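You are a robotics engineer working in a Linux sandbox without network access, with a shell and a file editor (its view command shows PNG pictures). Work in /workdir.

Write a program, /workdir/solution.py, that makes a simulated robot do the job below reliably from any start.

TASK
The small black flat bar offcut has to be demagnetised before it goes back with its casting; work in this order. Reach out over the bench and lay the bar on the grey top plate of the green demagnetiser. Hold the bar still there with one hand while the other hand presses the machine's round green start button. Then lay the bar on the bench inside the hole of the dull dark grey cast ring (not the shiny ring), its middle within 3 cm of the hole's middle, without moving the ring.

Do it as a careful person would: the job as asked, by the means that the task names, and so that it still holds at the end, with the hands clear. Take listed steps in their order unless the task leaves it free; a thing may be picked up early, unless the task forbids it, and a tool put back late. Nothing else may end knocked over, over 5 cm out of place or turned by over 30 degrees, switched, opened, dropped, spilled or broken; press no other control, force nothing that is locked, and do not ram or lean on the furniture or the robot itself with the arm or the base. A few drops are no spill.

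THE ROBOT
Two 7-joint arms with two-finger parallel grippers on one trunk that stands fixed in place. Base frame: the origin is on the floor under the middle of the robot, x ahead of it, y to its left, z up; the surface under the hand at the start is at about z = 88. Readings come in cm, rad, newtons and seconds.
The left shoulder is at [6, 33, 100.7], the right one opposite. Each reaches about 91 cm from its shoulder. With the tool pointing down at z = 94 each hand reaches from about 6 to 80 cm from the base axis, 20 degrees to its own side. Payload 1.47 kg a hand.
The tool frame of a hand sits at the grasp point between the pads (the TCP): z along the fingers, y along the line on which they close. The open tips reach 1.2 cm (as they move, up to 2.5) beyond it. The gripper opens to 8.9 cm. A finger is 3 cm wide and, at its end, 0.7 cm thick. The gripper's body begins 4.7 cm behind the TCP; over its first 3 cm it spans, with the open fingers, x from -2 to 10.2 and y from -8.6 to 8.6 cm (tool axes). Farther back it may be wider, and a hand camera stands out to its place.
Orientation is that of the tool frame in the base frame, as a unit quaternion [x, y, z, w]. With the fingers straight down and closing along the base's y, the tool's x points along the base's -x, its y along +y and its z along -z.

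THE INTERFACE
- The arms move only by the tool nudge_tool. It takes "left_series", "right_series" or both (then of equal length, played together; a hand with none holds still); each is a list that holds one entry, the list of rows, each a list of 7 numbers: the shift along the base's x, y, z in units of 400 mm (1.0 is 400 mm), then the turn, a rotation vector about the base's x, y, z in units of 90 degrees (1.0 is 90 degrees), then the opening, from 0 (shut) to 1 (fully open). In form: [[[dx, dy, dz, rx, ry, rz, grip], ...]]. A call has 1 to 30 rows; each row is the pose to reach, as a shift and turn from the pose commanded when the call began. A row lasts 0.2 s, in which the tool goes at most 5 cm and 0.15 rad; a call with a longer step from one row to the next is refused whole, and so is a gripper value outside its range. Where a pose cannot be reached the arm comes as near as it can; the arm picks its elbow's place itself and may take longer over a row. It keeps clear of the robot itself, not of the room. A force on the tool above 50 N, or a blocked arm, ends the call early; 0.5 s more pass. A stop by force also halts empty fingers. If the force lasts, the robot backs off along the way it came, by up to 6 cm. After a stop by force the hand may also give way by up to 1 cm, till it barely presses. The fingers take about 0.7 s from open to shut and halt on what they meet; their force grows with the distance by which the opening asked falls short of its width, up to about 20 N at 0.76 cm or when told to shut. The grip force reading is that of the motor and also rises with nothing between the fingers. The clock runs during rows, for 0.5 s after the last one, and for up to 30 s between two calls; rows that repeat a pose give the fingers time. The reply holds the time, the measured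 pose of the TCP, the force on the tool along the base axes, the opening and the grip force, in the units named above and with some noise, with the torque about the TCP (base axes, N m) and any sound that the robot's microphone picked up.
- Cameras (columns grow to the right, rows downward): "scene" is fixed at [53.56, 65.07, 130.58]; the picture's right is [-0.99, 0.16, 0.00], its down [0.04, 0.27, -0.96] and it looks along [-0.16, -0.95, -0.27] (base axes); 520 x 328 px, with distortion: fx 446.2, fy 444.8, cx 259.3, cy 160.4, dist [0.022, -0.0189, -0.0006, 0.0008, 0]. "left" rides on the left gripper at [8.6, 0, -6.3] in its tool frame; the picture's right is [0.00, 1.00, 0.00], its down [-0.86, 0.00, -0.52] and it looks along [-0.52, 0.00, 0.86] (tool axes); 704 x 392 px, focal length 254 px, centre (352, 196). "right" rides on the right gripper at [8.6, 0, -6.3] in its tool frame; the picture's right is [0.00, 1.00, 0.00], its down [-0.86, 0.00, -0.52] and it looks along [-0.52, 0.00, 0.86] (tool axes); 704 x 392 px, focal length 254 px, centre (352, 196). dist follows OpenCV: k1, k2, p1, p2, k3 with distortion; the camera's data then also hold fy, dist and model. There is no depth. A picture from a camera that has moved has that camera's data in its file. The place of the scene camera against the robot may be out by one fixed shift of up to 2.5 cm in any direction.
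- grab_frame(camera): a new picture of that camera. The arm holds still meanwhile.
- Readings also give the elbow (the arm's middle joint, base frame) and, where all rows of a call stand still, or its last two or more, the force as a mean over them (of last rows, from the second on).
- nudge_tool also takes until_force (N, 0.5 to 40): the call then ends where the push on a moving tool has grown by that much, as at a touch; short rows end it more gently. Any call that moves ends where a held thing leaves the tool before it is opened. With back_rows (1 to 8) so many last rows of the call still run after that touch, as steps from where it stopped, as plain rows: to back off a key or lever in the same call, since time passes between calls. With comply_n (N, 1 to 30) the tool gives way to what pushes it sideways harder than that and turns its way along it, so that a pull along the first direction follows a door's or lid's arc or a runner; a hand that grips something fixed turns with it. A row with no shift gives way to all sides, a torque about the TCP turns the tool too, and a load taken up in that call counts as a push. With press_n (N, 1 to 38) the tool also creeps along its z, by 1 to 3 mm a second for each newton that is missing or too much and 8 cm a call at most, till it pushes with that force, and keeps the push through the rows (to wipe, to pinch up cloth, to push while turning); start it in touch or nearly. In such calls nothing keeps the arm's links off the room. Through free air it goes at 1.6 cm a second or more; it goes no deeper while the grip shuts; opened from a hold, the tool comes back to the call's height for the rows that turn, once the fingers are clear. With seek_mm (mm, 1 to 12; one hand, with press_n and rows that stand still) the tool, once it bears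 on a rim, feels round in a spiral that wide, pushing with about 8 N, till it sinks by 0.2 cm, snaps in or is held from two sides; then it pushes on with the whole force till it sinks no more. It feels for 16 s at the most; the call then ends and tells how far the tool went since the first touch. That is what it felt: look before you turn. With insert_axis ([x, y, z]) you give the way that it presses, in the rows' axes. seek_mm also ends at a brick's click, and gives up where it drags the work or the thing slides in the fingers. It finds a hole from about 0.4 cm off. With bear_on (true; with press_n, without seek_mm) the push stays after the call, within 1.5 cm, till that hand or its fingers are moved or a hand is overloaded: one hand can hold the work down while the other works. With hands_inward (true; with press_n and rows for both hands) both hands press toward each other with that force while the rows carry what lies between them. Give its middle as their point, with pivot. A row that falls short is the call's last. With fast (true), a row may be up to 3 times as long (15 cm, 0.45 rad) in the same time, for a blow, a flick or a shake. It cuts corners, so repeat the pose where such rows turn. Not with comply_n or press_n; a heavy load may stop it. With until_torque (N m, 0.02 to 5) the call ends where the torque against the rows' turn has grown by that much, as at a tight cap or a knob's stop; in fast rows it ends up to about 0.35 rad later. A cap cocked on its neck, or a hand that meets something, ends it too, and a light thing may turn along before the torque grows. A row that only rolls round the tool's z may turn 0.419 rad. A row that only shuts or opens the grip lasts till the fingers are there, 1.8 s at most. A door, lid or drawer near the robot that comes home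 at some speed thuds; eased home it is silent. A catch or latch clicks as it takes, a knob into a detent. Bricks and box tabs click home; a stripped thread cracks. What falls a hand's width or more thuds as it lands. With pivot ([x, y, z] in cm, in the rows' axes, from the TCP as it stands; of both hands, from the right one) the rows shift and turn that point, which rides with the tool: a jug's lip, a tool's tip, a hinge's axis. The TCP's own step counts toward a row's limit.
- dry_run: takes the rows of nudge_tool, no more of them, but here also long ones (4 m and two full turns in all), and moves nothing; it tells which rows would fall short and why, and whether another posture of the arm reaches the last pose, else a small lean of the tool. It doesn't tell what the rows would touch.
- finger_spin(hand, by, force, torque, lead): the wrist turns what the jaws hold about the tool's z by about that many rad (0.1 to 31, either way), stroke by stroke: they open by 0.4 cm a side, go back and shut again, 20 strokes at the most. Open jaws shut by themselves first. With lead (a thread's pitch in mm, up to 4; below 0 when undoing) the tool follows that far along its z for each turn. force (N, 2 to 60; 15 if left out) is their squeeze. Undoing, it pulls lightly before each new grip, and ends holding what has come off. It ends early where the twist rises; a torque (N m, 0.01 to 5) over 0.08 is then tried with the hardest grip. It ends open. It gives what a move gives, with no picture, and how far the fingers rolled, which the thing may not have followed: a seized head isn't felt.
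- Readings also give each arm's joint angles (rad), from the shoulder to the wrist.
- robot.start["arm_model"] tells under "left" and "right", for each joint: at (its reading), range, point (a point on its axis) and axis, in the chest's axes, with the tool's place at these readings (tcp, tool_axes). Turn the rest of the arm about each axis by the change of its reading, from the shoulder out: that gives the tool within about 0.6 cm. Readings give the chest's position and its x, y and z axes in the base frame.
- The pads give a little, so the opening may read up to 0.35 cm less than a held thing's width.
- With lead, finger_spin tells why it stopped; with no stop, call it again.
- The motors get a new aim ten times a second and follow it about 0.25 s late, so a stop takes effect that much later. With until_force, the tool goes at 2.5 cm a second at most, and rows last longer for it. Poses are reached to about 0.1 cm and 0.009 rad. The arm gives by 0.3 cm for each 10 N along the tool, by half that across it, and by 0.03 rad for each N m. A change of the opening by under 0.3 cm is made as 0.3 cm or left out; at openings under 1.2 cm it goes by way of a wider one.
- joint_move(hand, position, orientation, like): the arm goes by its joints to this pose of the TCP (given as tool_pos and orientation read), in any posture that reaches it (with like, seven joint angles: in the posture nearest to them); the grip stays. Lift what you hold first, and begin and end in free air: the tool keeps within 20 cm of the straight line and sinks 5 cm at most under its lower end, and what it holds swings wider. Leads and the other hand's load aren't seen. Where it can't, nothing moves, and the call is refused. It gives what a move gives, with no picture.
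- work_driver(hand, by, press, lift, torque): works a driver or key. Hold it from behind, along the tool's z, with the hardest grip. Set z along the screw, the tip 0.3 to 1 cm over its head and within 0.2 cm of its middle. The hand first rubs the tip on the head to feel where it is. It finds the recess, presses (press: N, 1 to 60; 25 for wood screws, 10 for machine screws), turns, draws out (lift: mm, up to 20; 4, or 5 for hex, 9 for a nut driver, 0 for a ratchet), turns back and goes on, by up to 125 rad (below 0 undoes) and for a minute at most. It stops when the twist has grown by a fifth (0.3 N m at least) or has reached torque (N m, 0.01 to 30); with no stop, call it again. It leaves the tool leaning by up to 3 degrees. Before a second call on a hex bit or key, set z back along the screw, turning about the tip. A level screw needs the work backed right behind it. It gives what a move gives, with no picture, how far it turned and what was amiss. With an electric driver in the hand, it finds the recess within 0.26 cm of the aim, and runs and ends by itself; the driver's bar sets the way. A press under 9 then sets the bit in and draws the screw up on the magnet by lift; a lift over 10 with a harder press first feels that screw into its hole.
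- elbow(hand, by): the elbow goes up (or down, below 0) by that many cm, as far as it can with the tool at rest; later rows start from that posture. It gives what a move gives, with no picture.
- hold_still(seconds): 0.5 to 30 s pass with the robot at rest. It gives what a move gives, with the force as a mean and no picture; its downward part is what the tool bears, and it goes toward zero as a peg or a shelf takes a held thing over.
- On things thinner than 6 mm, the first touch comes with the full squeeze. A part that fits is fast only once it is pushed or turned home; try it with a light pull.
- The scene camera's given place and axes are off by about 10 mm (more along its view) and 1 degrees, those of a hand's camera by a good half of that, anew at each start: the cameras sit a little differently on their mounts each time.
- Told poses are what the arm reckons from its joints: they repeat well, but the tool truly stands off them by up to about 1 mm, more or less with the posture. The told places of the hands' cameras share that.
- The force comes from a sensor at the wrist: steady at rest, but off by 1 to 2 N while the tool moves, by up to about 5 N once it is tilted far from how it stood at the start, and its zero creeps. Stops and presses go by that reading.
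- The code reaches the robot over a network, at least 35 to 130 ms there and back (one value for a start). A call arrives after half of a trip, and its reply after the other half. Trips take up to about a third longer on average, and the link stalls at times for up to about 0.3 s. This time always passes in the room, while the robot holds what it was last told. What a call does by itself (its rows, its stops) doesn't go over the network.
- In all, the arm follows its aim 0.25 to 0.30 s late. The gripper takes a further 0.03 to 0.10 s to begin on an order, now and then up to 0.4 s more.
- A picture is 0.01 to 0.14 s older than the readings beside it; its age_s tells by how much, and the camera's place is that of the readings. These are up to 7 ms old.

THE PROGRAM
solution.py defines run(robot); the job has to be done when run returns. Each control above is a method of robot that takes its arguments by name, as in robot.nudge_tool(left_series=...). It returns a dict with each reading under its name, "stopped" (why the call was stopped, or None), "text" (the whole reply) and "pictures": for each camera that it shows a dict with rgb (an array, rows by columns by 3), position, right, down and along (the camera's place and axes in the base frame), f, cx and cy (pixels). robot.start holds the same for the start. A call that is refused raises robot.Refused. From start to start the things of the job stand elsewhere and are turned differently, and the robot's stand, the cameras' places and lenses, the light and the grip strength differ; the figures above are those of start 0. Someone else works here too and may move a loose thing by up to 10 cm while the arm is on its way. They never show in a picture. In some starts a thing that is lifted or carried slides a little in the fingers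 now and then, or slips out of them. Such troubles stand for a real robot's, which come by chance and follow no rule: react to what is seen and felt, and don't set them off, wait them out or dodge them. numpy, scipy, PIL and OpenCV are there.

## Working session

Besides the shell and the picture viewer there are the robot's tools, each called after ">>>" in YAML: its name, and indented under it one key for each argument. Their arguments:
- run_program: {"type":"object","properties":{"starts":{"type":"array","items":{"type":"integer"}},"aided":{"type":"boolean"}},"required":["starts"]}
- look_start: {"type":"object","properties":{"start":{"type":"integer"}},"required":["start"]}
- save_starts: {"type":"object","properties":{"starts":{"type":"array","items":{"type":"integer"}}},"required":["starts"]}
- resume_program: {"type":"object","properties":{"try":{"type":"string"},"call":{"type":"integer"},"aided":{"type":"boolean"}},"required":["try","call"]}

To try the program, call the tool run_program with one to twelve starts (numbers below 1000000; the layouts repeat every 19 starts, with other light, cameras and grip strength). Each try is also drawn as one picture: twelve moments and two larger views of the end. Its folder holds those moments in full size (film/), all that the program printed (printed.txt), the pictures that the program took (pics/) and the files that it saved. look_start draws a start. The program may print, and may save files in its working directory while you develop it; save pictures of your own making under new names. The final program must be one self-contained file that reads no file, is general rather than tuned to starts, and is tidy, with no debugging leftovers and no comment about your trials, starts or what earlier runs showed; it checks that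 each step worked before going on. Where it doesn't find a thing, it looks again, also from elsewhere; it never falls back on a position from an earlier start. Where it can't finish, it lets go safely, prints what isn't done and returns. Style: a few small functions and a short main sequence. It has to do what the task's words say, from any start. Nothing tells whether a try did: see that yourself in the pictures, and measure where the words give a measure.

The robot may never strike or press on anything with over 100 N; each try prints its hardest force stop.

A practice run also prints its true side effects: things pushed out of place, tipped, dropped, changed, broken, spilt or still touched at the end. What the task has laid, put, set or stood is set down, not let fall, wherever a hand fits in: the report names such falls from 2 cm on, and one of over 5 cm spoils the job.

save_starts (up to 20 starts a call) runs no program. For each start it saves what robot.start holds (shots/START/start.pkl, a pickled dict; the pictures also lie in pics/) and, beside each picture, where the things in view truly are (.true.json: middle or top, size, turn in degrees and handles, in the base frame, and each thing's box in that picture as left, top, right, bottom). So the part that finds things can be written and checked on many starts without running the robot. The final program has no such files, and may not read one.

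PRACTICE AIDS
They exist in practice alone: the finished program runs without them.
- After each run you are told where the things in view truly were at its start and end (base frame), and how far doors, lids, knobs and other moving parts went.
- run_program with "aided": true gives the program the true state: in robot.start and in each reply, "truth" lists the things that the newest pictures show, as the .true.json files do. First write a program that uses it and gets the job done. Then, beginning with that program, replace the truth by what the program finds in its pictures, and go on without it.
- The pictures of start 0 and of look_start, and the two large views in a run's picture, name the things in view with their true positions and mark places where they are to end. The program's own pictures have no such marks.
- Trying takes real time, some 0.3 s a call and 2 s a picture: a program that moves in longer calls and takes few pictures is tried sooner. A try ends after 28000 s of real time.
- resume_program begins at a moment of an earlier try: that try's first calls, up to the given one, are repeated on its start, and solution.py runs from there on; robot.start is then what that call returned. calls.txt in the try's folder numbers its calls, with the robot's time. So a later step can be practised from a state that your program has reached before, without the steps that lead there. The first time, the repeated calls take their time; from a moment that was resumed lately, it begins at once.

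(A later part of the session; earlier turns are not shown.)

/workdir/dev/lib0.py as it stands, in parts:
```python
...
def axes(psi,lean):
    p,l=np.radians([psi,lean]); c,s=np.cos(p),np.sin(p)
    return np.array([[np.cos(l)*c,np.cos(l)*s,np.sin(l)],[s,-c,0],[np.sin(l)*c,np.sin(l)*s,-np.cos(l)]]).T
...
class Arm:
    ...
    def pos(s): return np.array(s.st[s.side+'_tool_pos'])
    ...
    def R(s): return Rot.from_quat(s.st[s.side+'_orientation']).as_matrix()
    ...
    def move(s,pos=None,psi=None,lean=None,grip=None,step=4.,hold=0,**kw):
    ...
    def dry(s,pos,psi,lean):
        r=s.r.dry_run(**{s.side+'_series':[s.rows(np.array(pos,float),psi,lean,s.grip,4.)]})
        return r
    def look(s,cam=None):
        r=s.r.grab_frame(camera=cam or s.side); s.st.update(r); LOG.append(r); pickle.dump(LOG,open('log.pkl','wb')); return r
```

```bash
cd /workdir/runs/002_start0; ls . pics | head -30; grep -v -E "^(left_|right_|chest|clock)" printed.txt | grep -v "joints allow a turn about the tool's z of: [^']*\"\]$" | cut -c1-700 | head -60
```

```text
.:
calls.txt
film
film.png
log.pkl
pics
printed.txt
solution.py

pics:
000_left.json
000_left.png
000_right.json
000_right.png
000_scene.json
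000_scene.png
003_left.json
003_left.png
006_left.json
006_left.png
014_left.json
014_left.png
017_left.json
017_left.png
019_left.json
019_left.png
022_left.json
022_left.png
023_scene.json
023_scene.png
<class 'list'> ['flat bar offcut', 'demagnetiser plate', 'demagnetiser start button', 'checking bench top', 'cast ring blank', 'spare chuck jaw', 'bench vice jaw', 'demagnetiser', 'stub tin', 'bench vice screw bar', 'bar stub', 'parts scale tare button']
move right [ 30. -42. 122.] 180.0 0.0 -> [ 30.05 -42.02 121.98] err 0.2 F [0.0, -0.6, -0.4] w 8.89 gf 0.2 stop None q [1.168, -0.946, -0.546, 1.751, -0.539, 2.187, -2.653] t 1.4 []
right joints allow a turn about the tool's z of: [6.283, -1.047]
dict_keys(['stopped', 'text', 'clock', 'left_tool_pos', 'left_orientation', 'left_ft_force', 'left_torque', 'left_grip_width', 'left_grasp_force', 'left_joint angles', 'left_elbow', 'right_tool_pos', 'right_orientation', 'right_ft_force', 'right_torque', 'right_grip_width', 'right_grasp_force', 'right_joint angles', 'right_elbow', "right joints allow a turn about the tool's z of", 'chest position', 'chest axes', 'truth', 'pictures'])
move left [ 40.   5. 125.] -180 0 -> [ 39.99   4.99 124.94] err 0.11 F [-0.4, 0.0, 0.0] w 8.89 gf 0.1 stop None q [0.628, 0.082, 0.068, 1.101, -0.005, 1.957, -2.447] t 2.7 []
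taken
move left [ 40.   5. 125.] -90 30 -> [ 40.04   5.04 125.04] err 0.23 F [0.0, 0.0, -0.2] w 8.89 gf 0.1 stop None q [0.469, -0.243, -0.03, 1.618, 0.464, 1.534, -1.096] t 6.1 []
([70.5, -12, 98.2], -35, 30) {'stopped': None, 'text': 'every row is in reach', 'every row is in reach': ''}
([70.5, -12, 98.2], -35, 20) {'stopped': None, 'text': 'left hand would fall short: row 12 (row 12: the arm is stretched; short by 1.0 cm and 0.017 rad; no clear posture reaches the last pose from here; it does with the tool turned by [-0.157, -0.209, 0.0] rad about the base axes)', 'left hand would fall short': 'row 12 (row 12: the arm is stretched; short by 1.0 cm and 0.017 rad; no clear posture reaches the last pose from here; it does with the tool turned by [-0.157, -0.209, 0.0] rad about the base axes)'}
([21.2, 13.6, 91], -90, 30) {'stopped': None, 'text': 'every row is in reach', 'every row is in reach': ''}
([21.2, 13.6, 91], 90, 30) {'stopped': None, 'text': 'every row is in reach', 'every row is in reach': ''}
([47, -23.4, 91], 0, 30) {'stopped': None, 'text': 'every row is in reach', 'every row is in reach': ''}
([47, -25, 91], -90, 0) {'stopped': None, 'text': 'every row is in reach', 'every row is in reach': ''}
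move left [ 40.   5. 125.] 0 30 -> [ 39.99   5.   125.06] err 0.23 F [0.2, 0.3, 0.8] w 8.89 gf 0.1 stop None q [0.063, -0.412, 0.586, 1.717, -0.091, 1.353, 0.663] t 10.2 []
move left [ 47.  -23.4 108. ] 0 30 -> [ 46.89 -23.45 108.09] err 0.02 F [-0.3, -0.1, 0.9] w 8.89 gf 0.1 stop None q [0.696, 0.742, 0.803, 0.941, -1.014, 1.494, 1.323] t 12.8 []
[ 47.  -23.4  89.2]
move left [ 47.  -23.4 100. ] 0 30 -> [ 47.08 -23.4   99.92] err 0.12 F [-0.1, -0.2, 0.0] w 8.89 gf 0.2 stop None q [0.59, 0.742, 0.815, 1.201, -1.051, 1.316, 1.459] t 14.3 []
[ 47.  -23.4  89.2]
move left [ 46.4 -23.4  90.3] 0 30 -> [ 46.39 -23.36  90.23] err 0.23 F [0.1, 0.0, 0.2] w 8.89 gf 0.0 stop None q [0.581, 0.794, 0.744, 1.37, -1.119, 1.145, 1.606] t 19.0 []
move left [ 46.39 -23.36  90.23] 0 30 -> [ 46.39 -23.38  90.27] err 0.36 F [0.3, -0.6, 0.3] w 8.02 gf 20.0 stop None q [0.585, 0.796, 0.742, 1.367, -1.115, 1.147, 1.611] t 20.9 []
move left [ 46.39 -23.38 101.27] 0 30 -> [ 46.41 -23.38 101.22] err 0.25 F [-0.1, -0.1, -5.3] w 8.02 gf 19.7 stop None q [0.607, 0.719, 0.801, 1.189, -1.023, 1.337, 1.452] t 23.5 []
move left [ 68.5 -11.  100.4] -35 30 -> [ 68.52 -10.99 100.41] err 0.59 F [0.1, 0.0, -5.1] w 8.02 gf 19.5 stop None q [0.07, 0.908, 1.0, 1.119, -0.925, 0.969, 0.387] t 26.7 []
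move left [ 68.52 -10.99  96.41] -35 30 -> [ 68.5  -11.01  97.68] err 0.29 F [-0.3, 0.0, -2.3] w 8.02 gf 19.8 stop stopped in row 8 (left hand): the force on the tool changed by as much as was asked; the commanded pose now lies on the row's line, as far along as the tool got q [0.054, 0.913, 0.969, 1.189, -0.942, 0.888, 0.431] t 29.1 []
    ["left joints allow a turn about the tool's z of: [3.491, -3.316]", "stopped in row 8 (left hand): the force on the tool changed by as much as was asked; the commanded pose now lies on the row's line, as far along as the tool got"]
move right [ 47. -26. 112.] 180 0 -> [ 46.93 -26.07 111.99] err 0.38 F [0.4, 0.0, 0.0] w 0.0 gf 11.1 stop None q [1.569, -0.529, -1.031, 1.785, -0.449, 1.646, -2.571] t 31.5 []
move right [ 55. -21. 102.] 180 0 -> [ 55.08 -20.96 102.  ] err 0.34 F [0.5, 0.1, 0.5] w 0.0 gf 11.2 stop None q [2.138, -0.422, -1.67, 1.766, -0.433, 1.347, -2.585] t 33.1 []
move right [ 55.  -21.   97.5] 180 0 -> [ 55.   -20.95  98.45] err 0.11 F [-0.1, -0.7, 3.3] w 0.0 gf 14.1 stop stopped in row 16 (right hand): the force on the tool changed by as much as was asked; the commanded pose now lies on the row's line, as far along as the tool got q [2.149, -0.457, -1.698, 1.845, -0.475, 1.269, -2.555] t 37.2 []
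    ["right joints allow a turn about the tool's z of: [5.934, -0.873]", 'heard: click', "stopped in row 16 (right hand): the force on the tool changed by as much as was asked; the commanded pose now lies on the row's line, as far along as the tool got"]
move right [ 55. -21. 103.] 180 0 -> [ 55.   -21.06 102.87] err 0.16 F [0.6, -0.3, -0.7] w 0.0 gf 11.4 stop None q [2.129, -0.436, -1.648, 1.744, -0.442, 1.379, -2.578] t 43.8 []
move right [ 35. -35. 115.] 180 0 -> [ 35.01 -34.95 114.95] err 0.36 F [0.0, 0.6, -0.2] w 0.0 gf 10.8 stop None q [1.182, -0.894, -0.625, 1.998, -0.504, 1.887, -2.557] t 54.3 []
move left [ 68.53 -11.   100.68] -35 30 -> [ 68.46 -11.   100.62] err 0.15 F [-0.2, 0.1, -4.9] w 8.02 gf 20.3 stop None q [0.075, 0.892, 0.979, 1.126, -0.904, 0.955, 0.394] t 56.0 []
move left [ 45.  -2. 101.] -35 30 -> [ 45.09  -2.07 101.13] err 0.06 F [-0.1, 0.3, -4.9] w 8.02 gf 20.0 stop None q [-1.148, 0.408, 1.984, 2.239, -0.78, 0.665, 0.688] t 59.2 []
move left [29.  -4.1 94. ] -35 30 -> [29.04 -4.03 94.  ] err 0.06 F [-0.1, -0.2, -4.9] w 8.02 gf 19.6 stop None q [-1.288, 0.442, 2.374, 2.576, -1.004, 0.628, 1.216] t 61.4 []
move left [29.  -4.1 89. ] -35 30 -> [29.04 -4.14 90.29] err 0.17 F [-0.2, 0.6, -2.0] w 8.02 gf 19.0 stop stopped in row 11 (left hand): the force on the tool changed by as much as was asked; the commanded pose now lies on the row's line, as far along as the tool got q [-1.279, 0.328, 2.311, 2.606, -1.089, 0.487, 1.311] t 64.2 []
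    ["left joints allow a turn about the tool's z of: [4.538, -1.92]", "stopped in row 11 (left hand): the force on the tool changed by as much as was asked; the commanded pose now lies on the row's line, as far along as the tool got"]
move left [29.04 -4.14 90.29] -35 30 -> [28.94 -4.11 90.17] err 0.33 F [-0.3, 0.4, -0.1] w 8.89 gf 0.0 stop None q [-1.276, 0.323, 2.313, 2.604, -1.084, 0.494, 1.311] t 66.8 []
move left [ 28.94  -4.11 110.17] -35 30 -> [ 28.93  -4.05 110.22] err 0.17 F [0.1, 0.0, -0.3] w 8.89 gf 0.1 stop None q [-1.213, 0.63, 2.545, 2.258, -0.777, 1.114, 0.995] t 68.5 []
```

View /workdir/runs/002_start0/film.png

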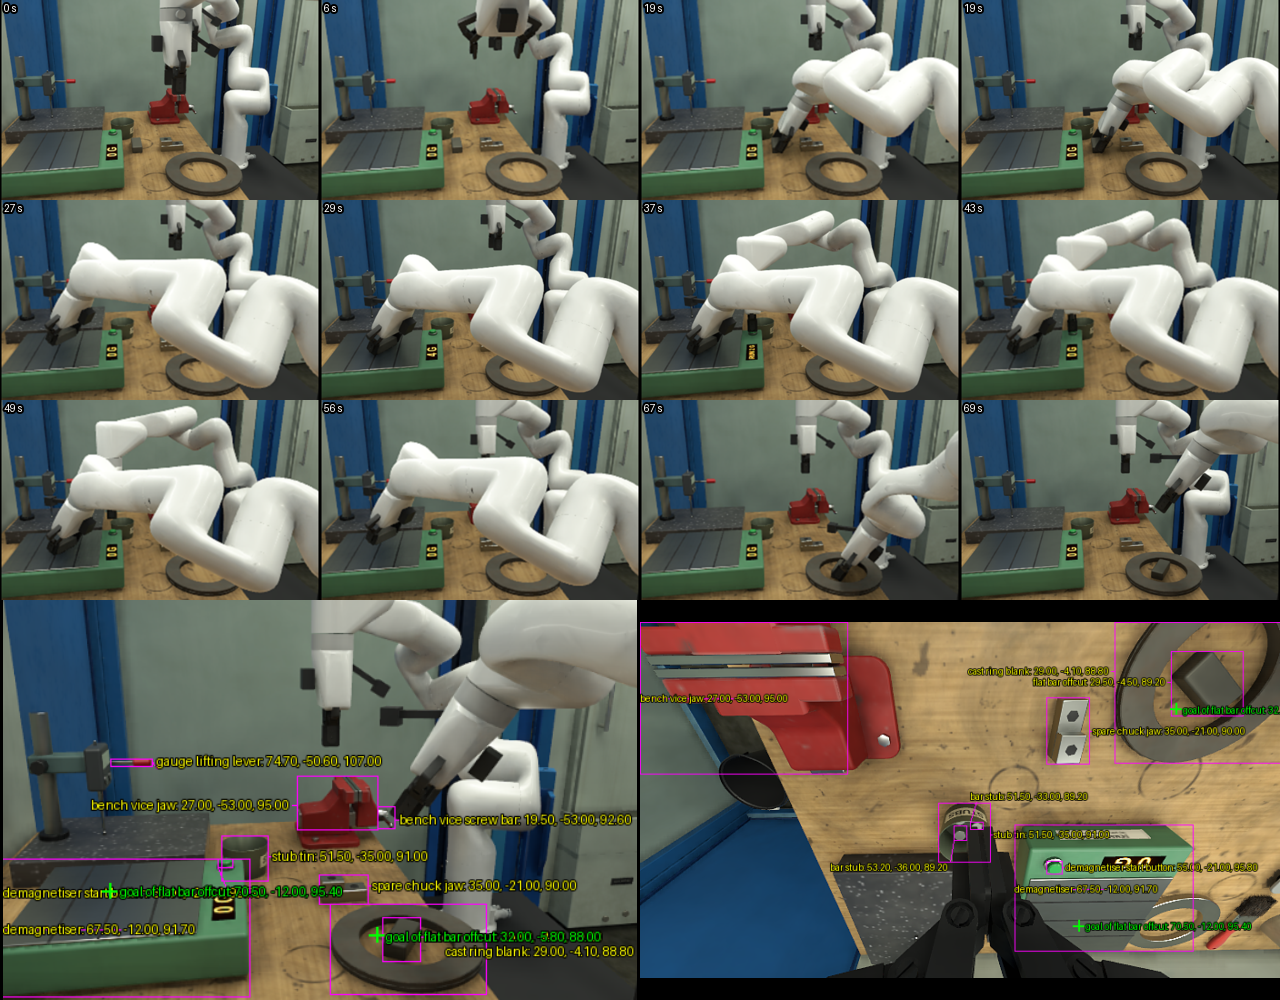

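```bash
cd /workdir; cat > dev/sheet.py <<'E'
import sys,cv2,numpy as np,glob,os
out=sys.argv[1]; cols=int(sys.argv[2]); sc=float(sys.argv[3]); fs=sys.argv[4:]
ims=[]
for f in fs:
    im=cv2.imread(f); c=np.zeros((392,704,3),np.uint8); im=im[:392,:704]; c[:im.shape[0],:im.shape[1]]=im
    c=cv2.resize(c,None,fx=sc,fy=sc,interpolation=cv2.INTER_AREA); cv2.putText(c,'/'.join(f.split('/')[-3::2])[-28:],(3,14),0,.5,(0,255,255),1); ims.append(c)
while len(ims)%cols: ims.append(ims[0]*0)
cv2.imwrite(out,np.vstack([np.hstack(ims[i:i+cols]) for i in range(0,len(ims),cols)]))
E
ls runs/002_start0/pics/*.png | xargs -n1 basename | tr '\n' ' '; python3 dev/sheet.py v/a.png 3 0.8 $(ls runs/002_start0/pics/*_left.png | tail -n +2); python3 dev/sheet.py v/b.png 3 0.7 $(ls runs/002_start0/pics/*_right.png | tail -n +2| head -9); grep -n -E "heard|^clock" runs/002_start0/printed.txt | cut -c1-200
```

```text
000_left.png 000_right.png 000_scene.png 003_left.png 006_left.png 014_left.png 017_left.png 019_left.png 022_left.png 023_scene.png 025_left.png 027_left.png 030_left.png 032_left.png 033_scene.png 035_right.png 037_right.png 038_scene.png 040_right.png 041_scene.png 043_right.png 045_right.png 048_right.png 050_right.png 052_right.png 055_right.png 057_right.png 062_left.png 065_left.png 067_left.png 071_left.png 4:clock: 1.4
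59:    ["right joints allow a turn about the tool's z of: [5.934, -0.873]", 'heard: click', "stopped in row 16 (right hand): the force on the tool changed by as much as was asked; the commanded pose n
60:clock: 39.1
81:clock: 40.9
102:clock: 42.6
125:clock: 46.6
146:clock: 49.3
167:clock: 52.1
```

View /workdir/v/a.png

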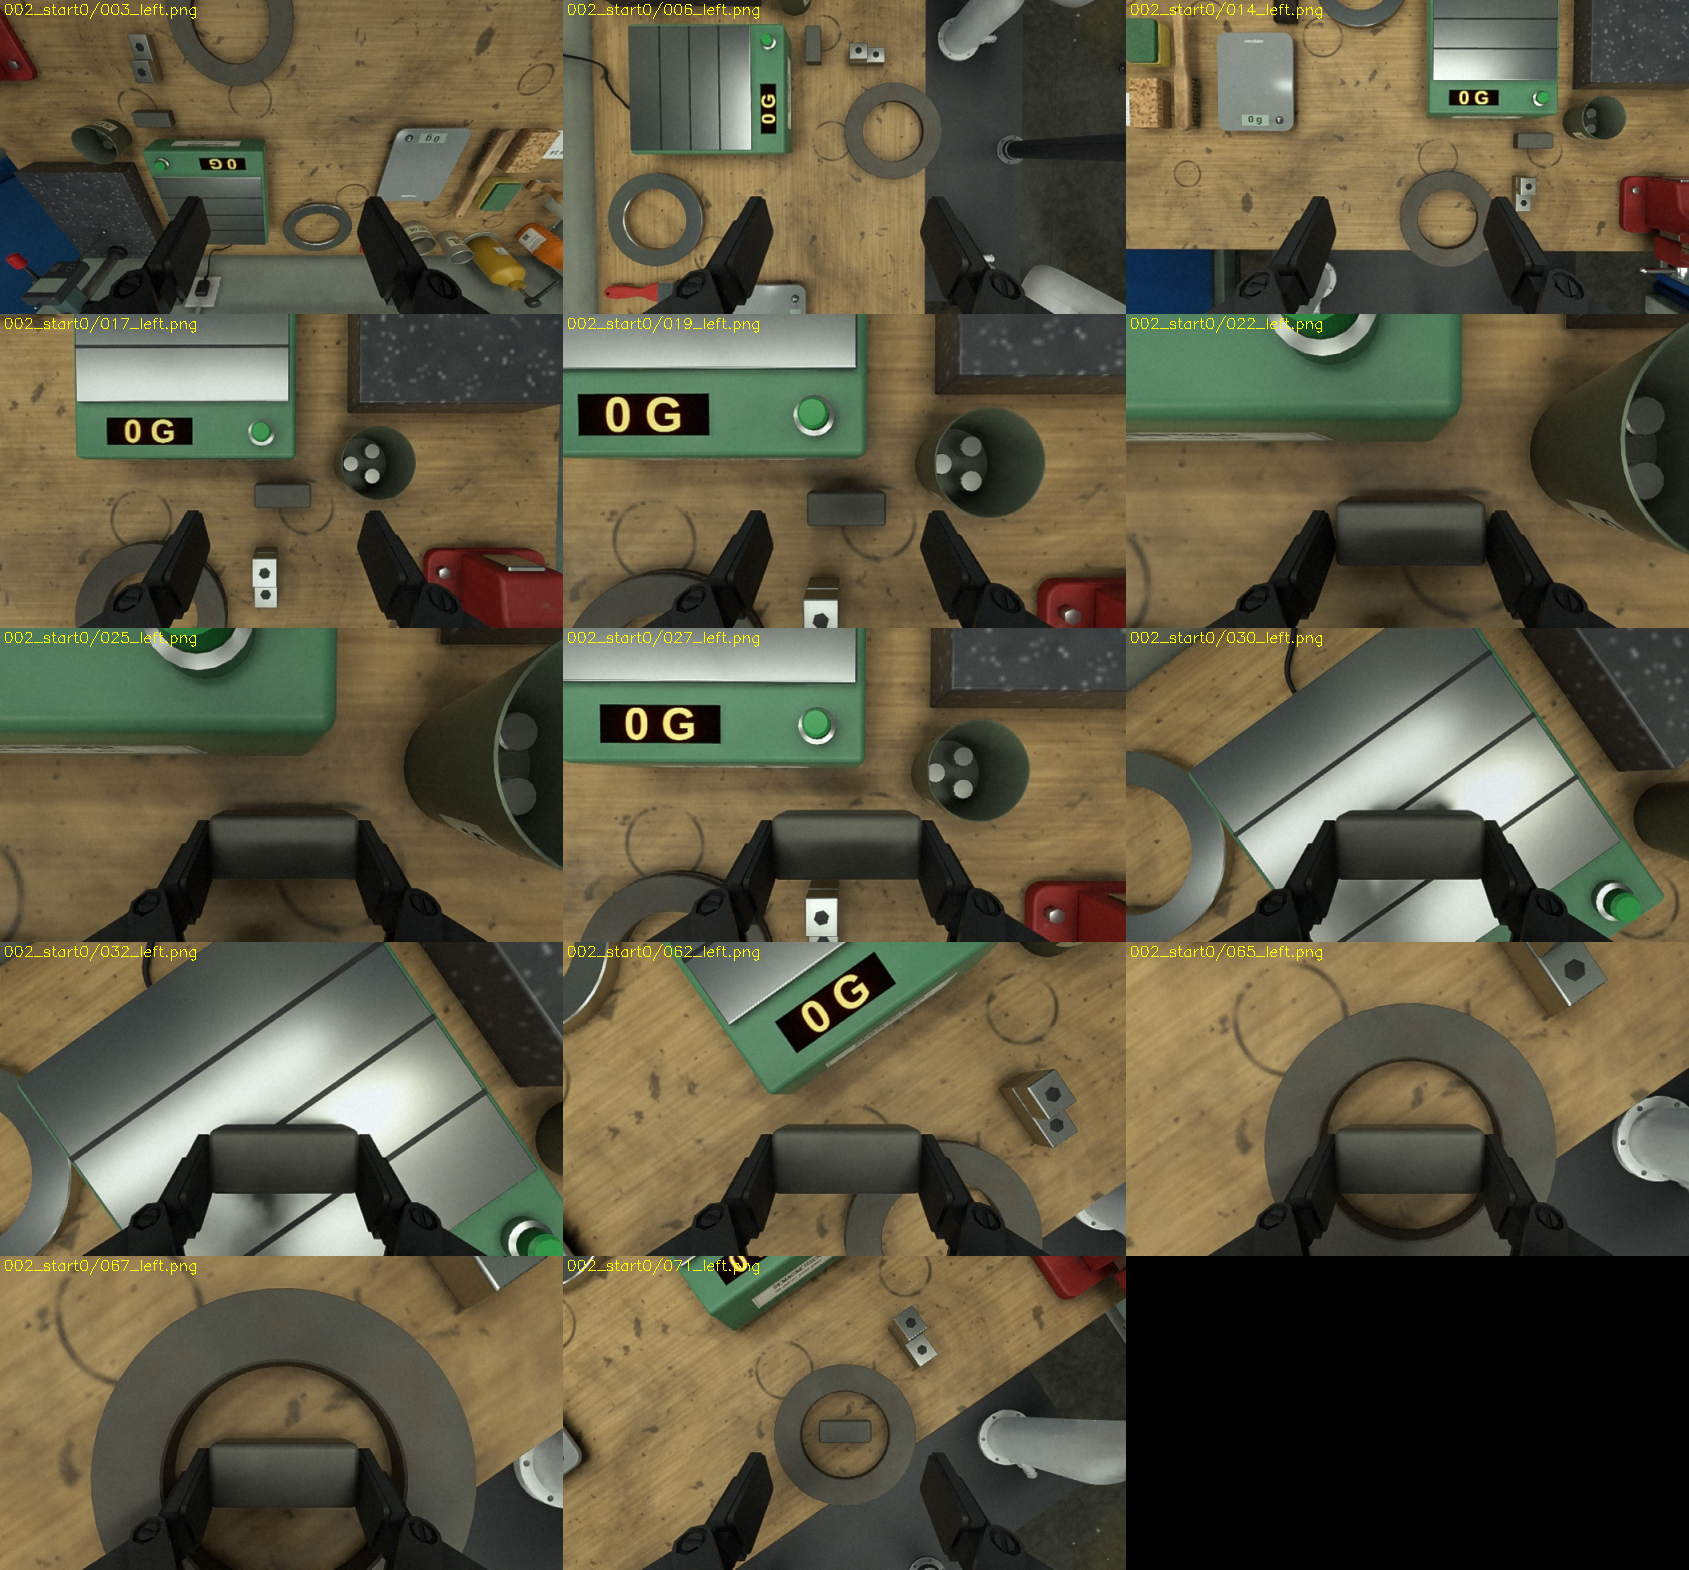

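View /workdir/v/b.png

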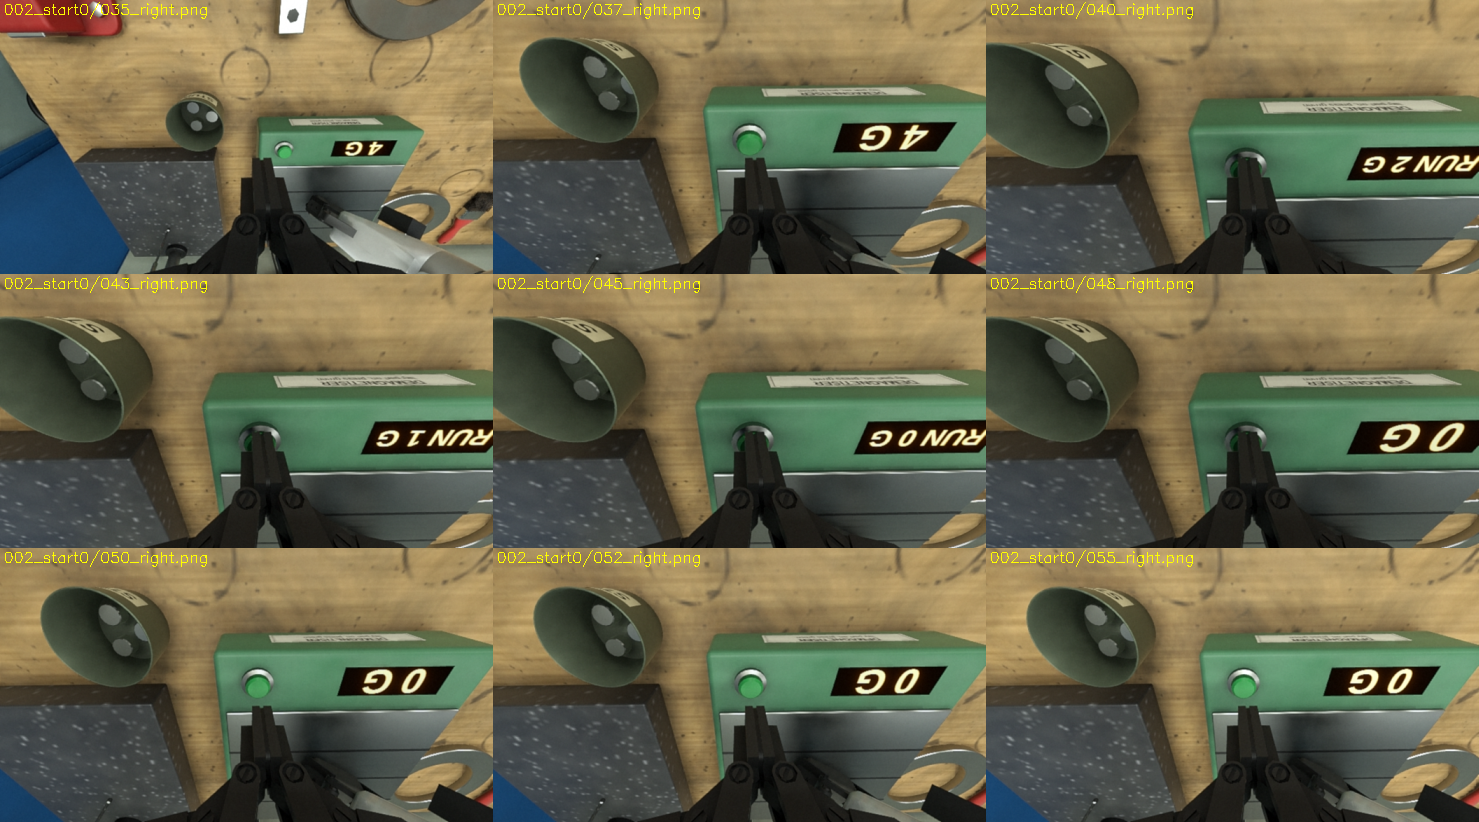

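```bash
cd /workdir; cat > dev/outline.py <<'E'
import pickle,numpy as np,cv2
from scipy.spatial.transform import Rotation as Rot
L=pickle.load(open('runs/002_start0/log.pkl','rb'))
S=[pickle.load(open('shots/0/start.pkl','rb'))]+[r for r in L if 'scene' in r['pictures']][:1]
outs=[]
for d in S:
    p=d['pictures']['scene']; R=Rot.from_quat(d['left_orientation']).as_matrix(); t=np.array(d['left_tool_pos'])
    g=np.stack(np.meshgrid(np.arange(-15,20,.05),np.arange(-30,5,.05)),-1)
    P=t+g[...,:1]*R[:,0]+g[...,1:]*R[:,2]-p['position']
    z=P@p['along']; u=P@p['right']/z*p['f']+p['cx']; v=P@p['down']/z*p['fy']+p['cy']
    im=cv2.remap(p['rgb'],u.astype('f4'),v.astype('f4'),cv2.INTER_CUBIC); im=(255*(im/255)**.6).astype('u1')
    for k in range(0,700,100): cv2.line(im,(k,0),(k,700),(255,255,0),1); cv2.line(im,(0,k),(700,k),(255,255,0),1); cv2.putText(im,str(k//20-15),(k+2,12),0,.5,(255,0,0),2); cv2.putText(im,str(k//20-30),(2,k+24),0,.5,(255,0,0),2)
    outs.append(im)
cv2.imwrite('v/a.png',np.hstack(outs)[...,::-1])
E
python3 dev/outline.py
```

```text
Traceback (most recent call last):
  File "/workdir/dev/outline.py", line 7, in <module>
    p=d['pictures']['scene']; R=Rot.from_quat(d['left_orientation']).as_matrix(); t=np.array(d['left_tool_pos'])
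                                              ~^^^^^^^^^^^^^^^^^^^^
KeyError: 'left_orientation'
```

View /workdir/v/a.png

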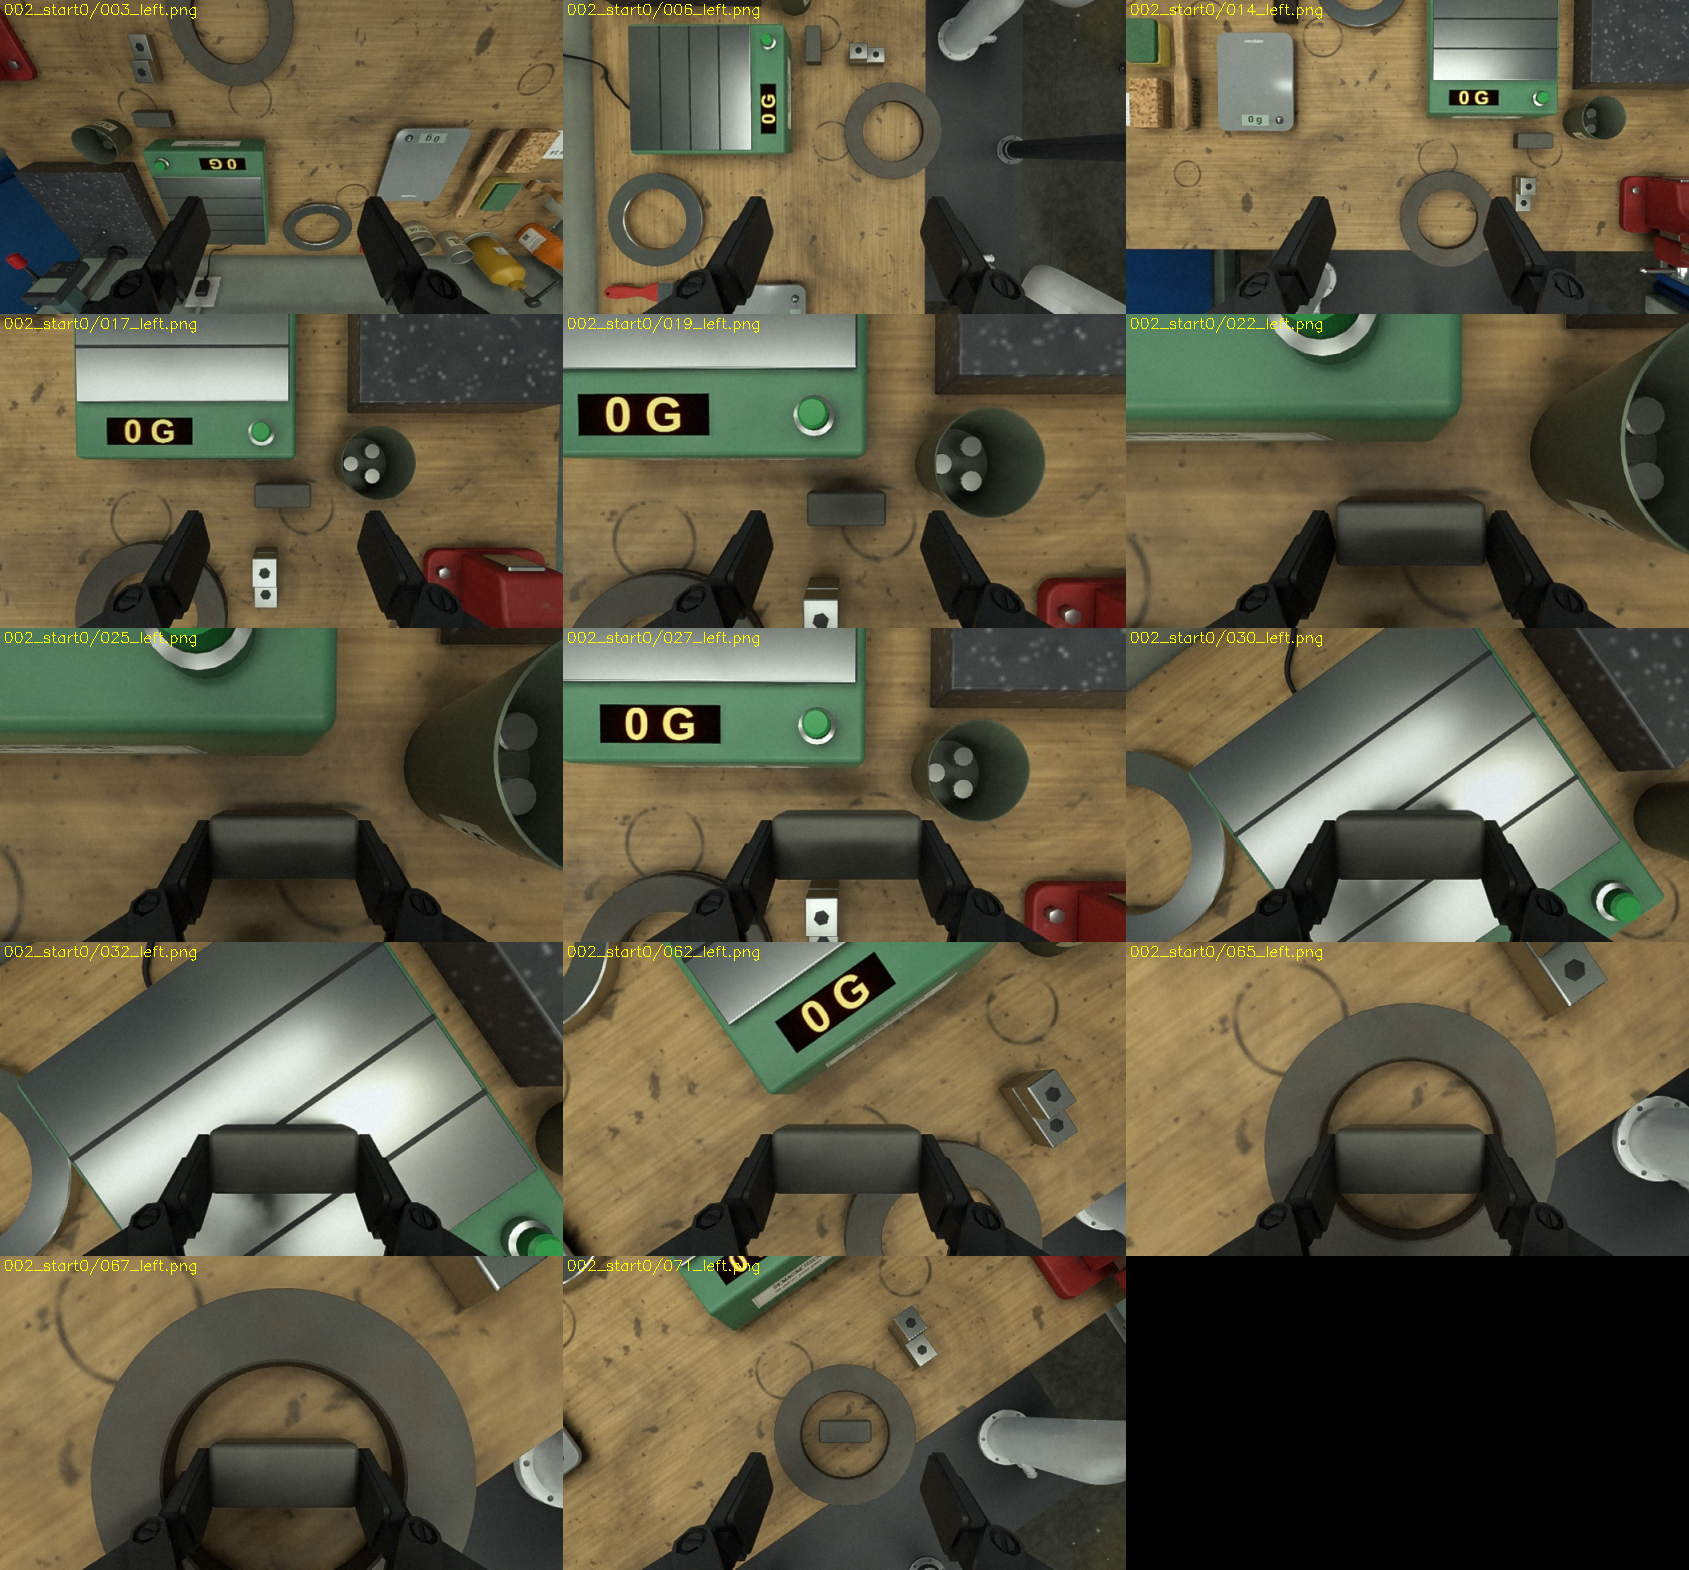

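>>> look_start:
  start: 9

```text
clock: 0.0
left_tool_pos: [36.85, 13.21, 114.69]
left_orientation: [0.0, 1.0, 0.0, 0.0]
left_ft_force: [0.0, 0.0, 0.0]
left_torque: [0.0, 0.0, 0.0]
left_grip_width: 8.88
left_grasp_force: 0.1
left_joint angles: [0.833, -0.347, -0.201, 1.864, -0.068, 1.62, -2.501]
left_elbow: [3.29, 37.49, 130.0]
right_tool_pos: [32.68, -21.58, 124.75]
right_orientation: [-0.001, 1.0, 0.0, -0.001]
right_ft_force: [0.0, 0.0, 0.0]
right_torque: [0.0, 0.0, 0.0]
right_grip_width: 8.88
right_grasp_force: 0.1
right_joint angles: [1.225, -0.522, -0.457, 1.609, -0.243, 1.998, -2.423]
right_elbow: [4.59, -43.69, 128.4]
chest position: [-0.02, -0.0, 100.7]
chest axes: [[1.0, 0.0004, 0.0], [-0.0004, 1.0, 0.0], [0.0, 0.0, 1.0]]
pictures: runs/003_start9/pics/000_scene.png, runs/003_start9/pics/000_right.png, runs/003_start9/pics/000_left.png
```

```bash
cd /workdir; sed -i "s/^outs=\[\]/outs=[]; print(S[1].keys()); from lib0 import axes; S[1].update(left_tool_pos=[46.39,-23.36,90.23],left_orientation=Rot.from_matrix(axes(0,30)).as_quat())/" dev/outline.py; python3 dev/outline.py && python3 -c "
import cv2,numpy as np
a=cv2.imread('v/a.png'); b=cv2.imread('runs/003_start9/pics/000_left.png'); c=np.zeros((392,1400,3),'u1'); c[:,:704]=b; cv2.imwrite('v/a.png',np.vstack([a,c]))"
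```

```text
dict_keys(['stopped', 'text', 'taken', 'truth', 'pictures'])
```

View /workdir/v/a.png

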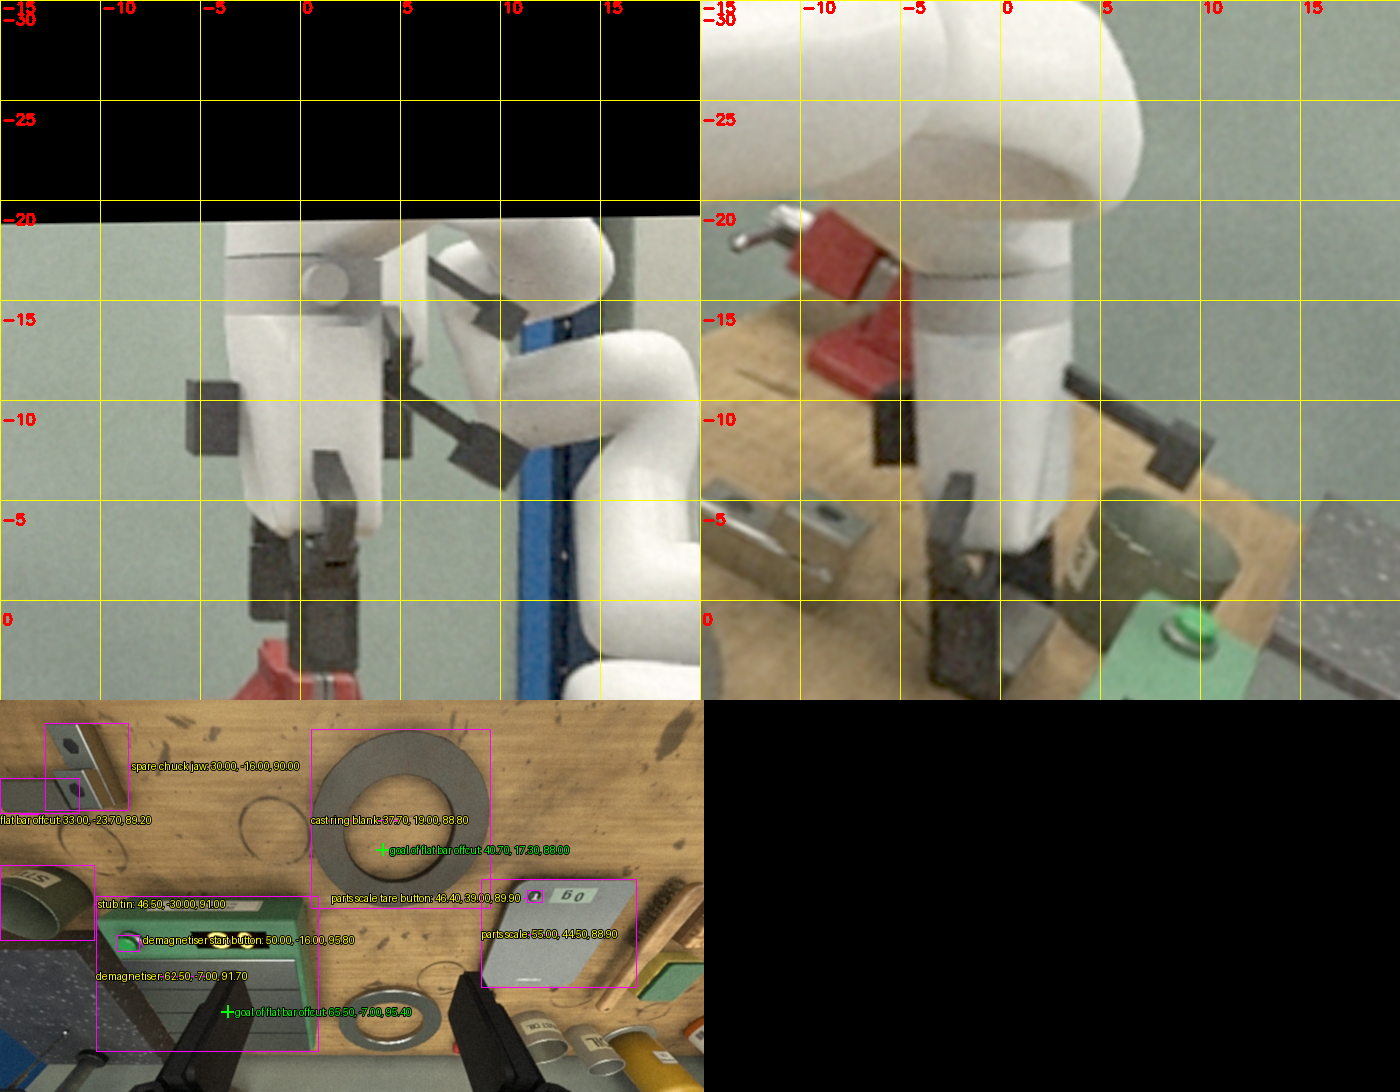

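```bash
cd /workdir; sed -i 's/^        extra=.*/        extra=[l[:150] for l in r["text"].split("\\n") if not l.startswith(("left","right","chest","clock","stopped"))]/; s/r\[.stopped.\],.q./str(r["stopped"])[:90],"q"/; s/LOG.append(r);/r["tool"]=(s.pos,s.R,s.st[s.side+"_grip_width"]); LOG.append(r); s.st.setdefault("T",{}).update({t["name"]:t for t in r.get("truth",[])});/' dev/lib0.py
cat dev/lib0.py > solution.py; cat >> solution.py <<'E'
def tip(w): return np.sqrt(30.25-(w/2-.9)**2)-3
def hull(w):
    P=[]
    for h in np.arange(0,7.1,.5):
        for x in(-1.5,0,1.5):
            for y in np.linspace(w/2,w/2+min(.7+.55*h,4.15),4):
                P+=[(x,y,tip(w)-h),(x,-y,tip(w)-h)]
    for y in np.arange(-5,5.1,1):
        P+=[(x,y,z) for x,z in[(-2,-4.7),(0,-4.7),(2,-4.7),(-3,-7.7),(3,-7.7),(4,-11),(-4,-11)]]
    for y in(-2,0,2): P+=[(-6,y,-7.7),(-4.5,y,-7.7),(7.5,y,-6),(9,y,-5),(10.2,y,-5.5)]
    return np.array(P)
def clear(P,T):
    d=99
    for n in['demagnetiser','spare chuck jaw','stub tin']:
        t=T[n]; q=np.abs(P-t['centre'])-np.array(t['size'])[[1,0,2]]/2; d=min(d,np.linalg.norm(np.maximum(q,0),axis=1).min())
    t=T['cast ring blank']; q=np.c_[np.abs(np.linalg.norm(P[:,:2]-t['centre'][:2],axis=1)-8.95)-2.05,P[:,2]-89.6]
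    return min(d,np.linalg.norm(np.maximum(q,0),axis=1).min())
LEAN=20
def run(robot):
    st=dict(robot.start); T=st['T']={t['name']:t for t in st['truth']}
    L=Arm(robot,'left',st);R=Arm(robot,'right',st)
    R.move([24,-44,122],grip=0)
    for p,psi,lean in[([38,10,122],-180,0),([42,22,123],-90,30),([42,-4,123],-90,30),([30,0,120],0,30)]:
        L.move(p,psi,lean); L.look()
    for attempt in range(3):
        t=T['flat bar offcut']; bar=np.array(t['centre']); print('BAR',t)
        L.move([bar[0]-3,bar[1]+3,108],-45,30); L.look(); t=T['flat bar offcut']; bar=np.array(t['centre']); print('BAR',t)
        C=[]
        for k in range(-4,4):
            psi=t['yaw']+90*k
            if not -135<=psi<=100: continue
            w,wo=(3.5,6) if k%2==0 else (8,8.9)
            A=axes(psi,LEAN); p=np.r_[bar[:2],0]-np.r_[A[:2,2],0]*(tip(w)-1.0); p[2]=bar[2]-1.25+.35+tip(w)*np.cos(np.radians(LEAN))+1.5*np.sin(np.radians(LEAN))
            c=clear(p+hull(wo)@A.T,T); ok='every row' in L.dry(p,psi,LEAN)['text']; print('cand',psi,w,round(c,2),ok)
            if ok: C.append((min(c,1.5)+.3*(w<5)-abs(psi+45)/500,psi,w,wo,p))
        _,psi,w,wo,p=max(C,key=lambda c:c[0])
        L.move(p+[0,0,10],psi,LEAN,grip=wo/8.9); L.look(); print('BAR',T['flat bar offcut'])
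        if np.linalg.norm(T['flat bar offcut']['centre']-bar)>.3: continue
        L.move(p+[0,0,4],step=2); L.look(); print('BAR',T['flat bar offcut'])
        if np.linalg.norm(T['flat bar offcut']['centre']-bar)>.3: L.move(p+[0,0,15]); continue
        L.move(p,step=1,until_force=6); L.look(); print('BAR',T['flat bar offcut'])
        L.move(grip=0,hold=4); L.look()
        L.move(L.pos+[0,0,10.5],step=2,hold=3); L.look(); print('BAR',T['flat bar offcut'])
        if st['left_grip_width']<2: L.move(L.pos+[0,0,8],grip=1); L.look(); continue
        pl=np.array(T['demagnetiser plate']['top'])
        L.move(np.r_[pl[:2]+[-3,2],L.pos[2]],-35,step=3,hold=3); L.look(); print('BAR',T['flat bar offcut'])
        if st['left_grip_width']<2:
            L.move([50,0,120],grip=1); L.look(); print('BAR',T['flat bar offcut']); return
        break
    L.move(L.pos+[0,0,-5],step=.5,until_force=7); L.look(); print('BAR',T['flat bar offcut'])
    b=np.array(T['demagnetiser start button']['centre'])
    R.move([b[0]-4,b[1]-2,106],180,0,grip=0); R.look()
    R.move([b[0],b[1],100],180,0)
    R.move([b[0],b[1],97.5],step=.3,until_force=8)
    R.move([b[0]-4,b[1]-2,106]); R.look()
    r=robot.hold_still(seconds=7); R.look()
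    R.move([24,-44,122])
    L.move(L.pos+[0,0,3],step=1.5,hold=3)
    c=np.array(T['cast ring blank']['centre'])
    L.move([c[0],c[1],L.pos[2]],step=3,hold=3); L.look(); print('BAR',T['flat bar offcut']); print('RING',T['cast ring blank'])
    if st['left_grip_width']<2:
        L.move([45,0,120],grip=1); L.look(); print('BAR',T['flat bar offcut']); return
    c=np.array(T['cast ring blank']['centre'])
    L.move([c[0],c[1],94.5],step=3); L.look(); print('RING',T['cast ring blank'])
    L.move([c[0],c[1],89],step=.5,until_force=6)
    L.move(grip=wo/8.9,hold=4); L.move(L.pos+[0,0,20]); L.look(); print('BAR',T['flat bar offcut'])
E
sed -i 's/^LEAN=20/LEAN=20\n_p=print\ndef print(*a):\n    _p(*[{k:x[k] for k in("centre","yaw","tilt")} if isinstance(x,dict) and "centre" in x else x for x in a],file=open("out.txt","a"))/' solution.py
```

```text
(no output)
```

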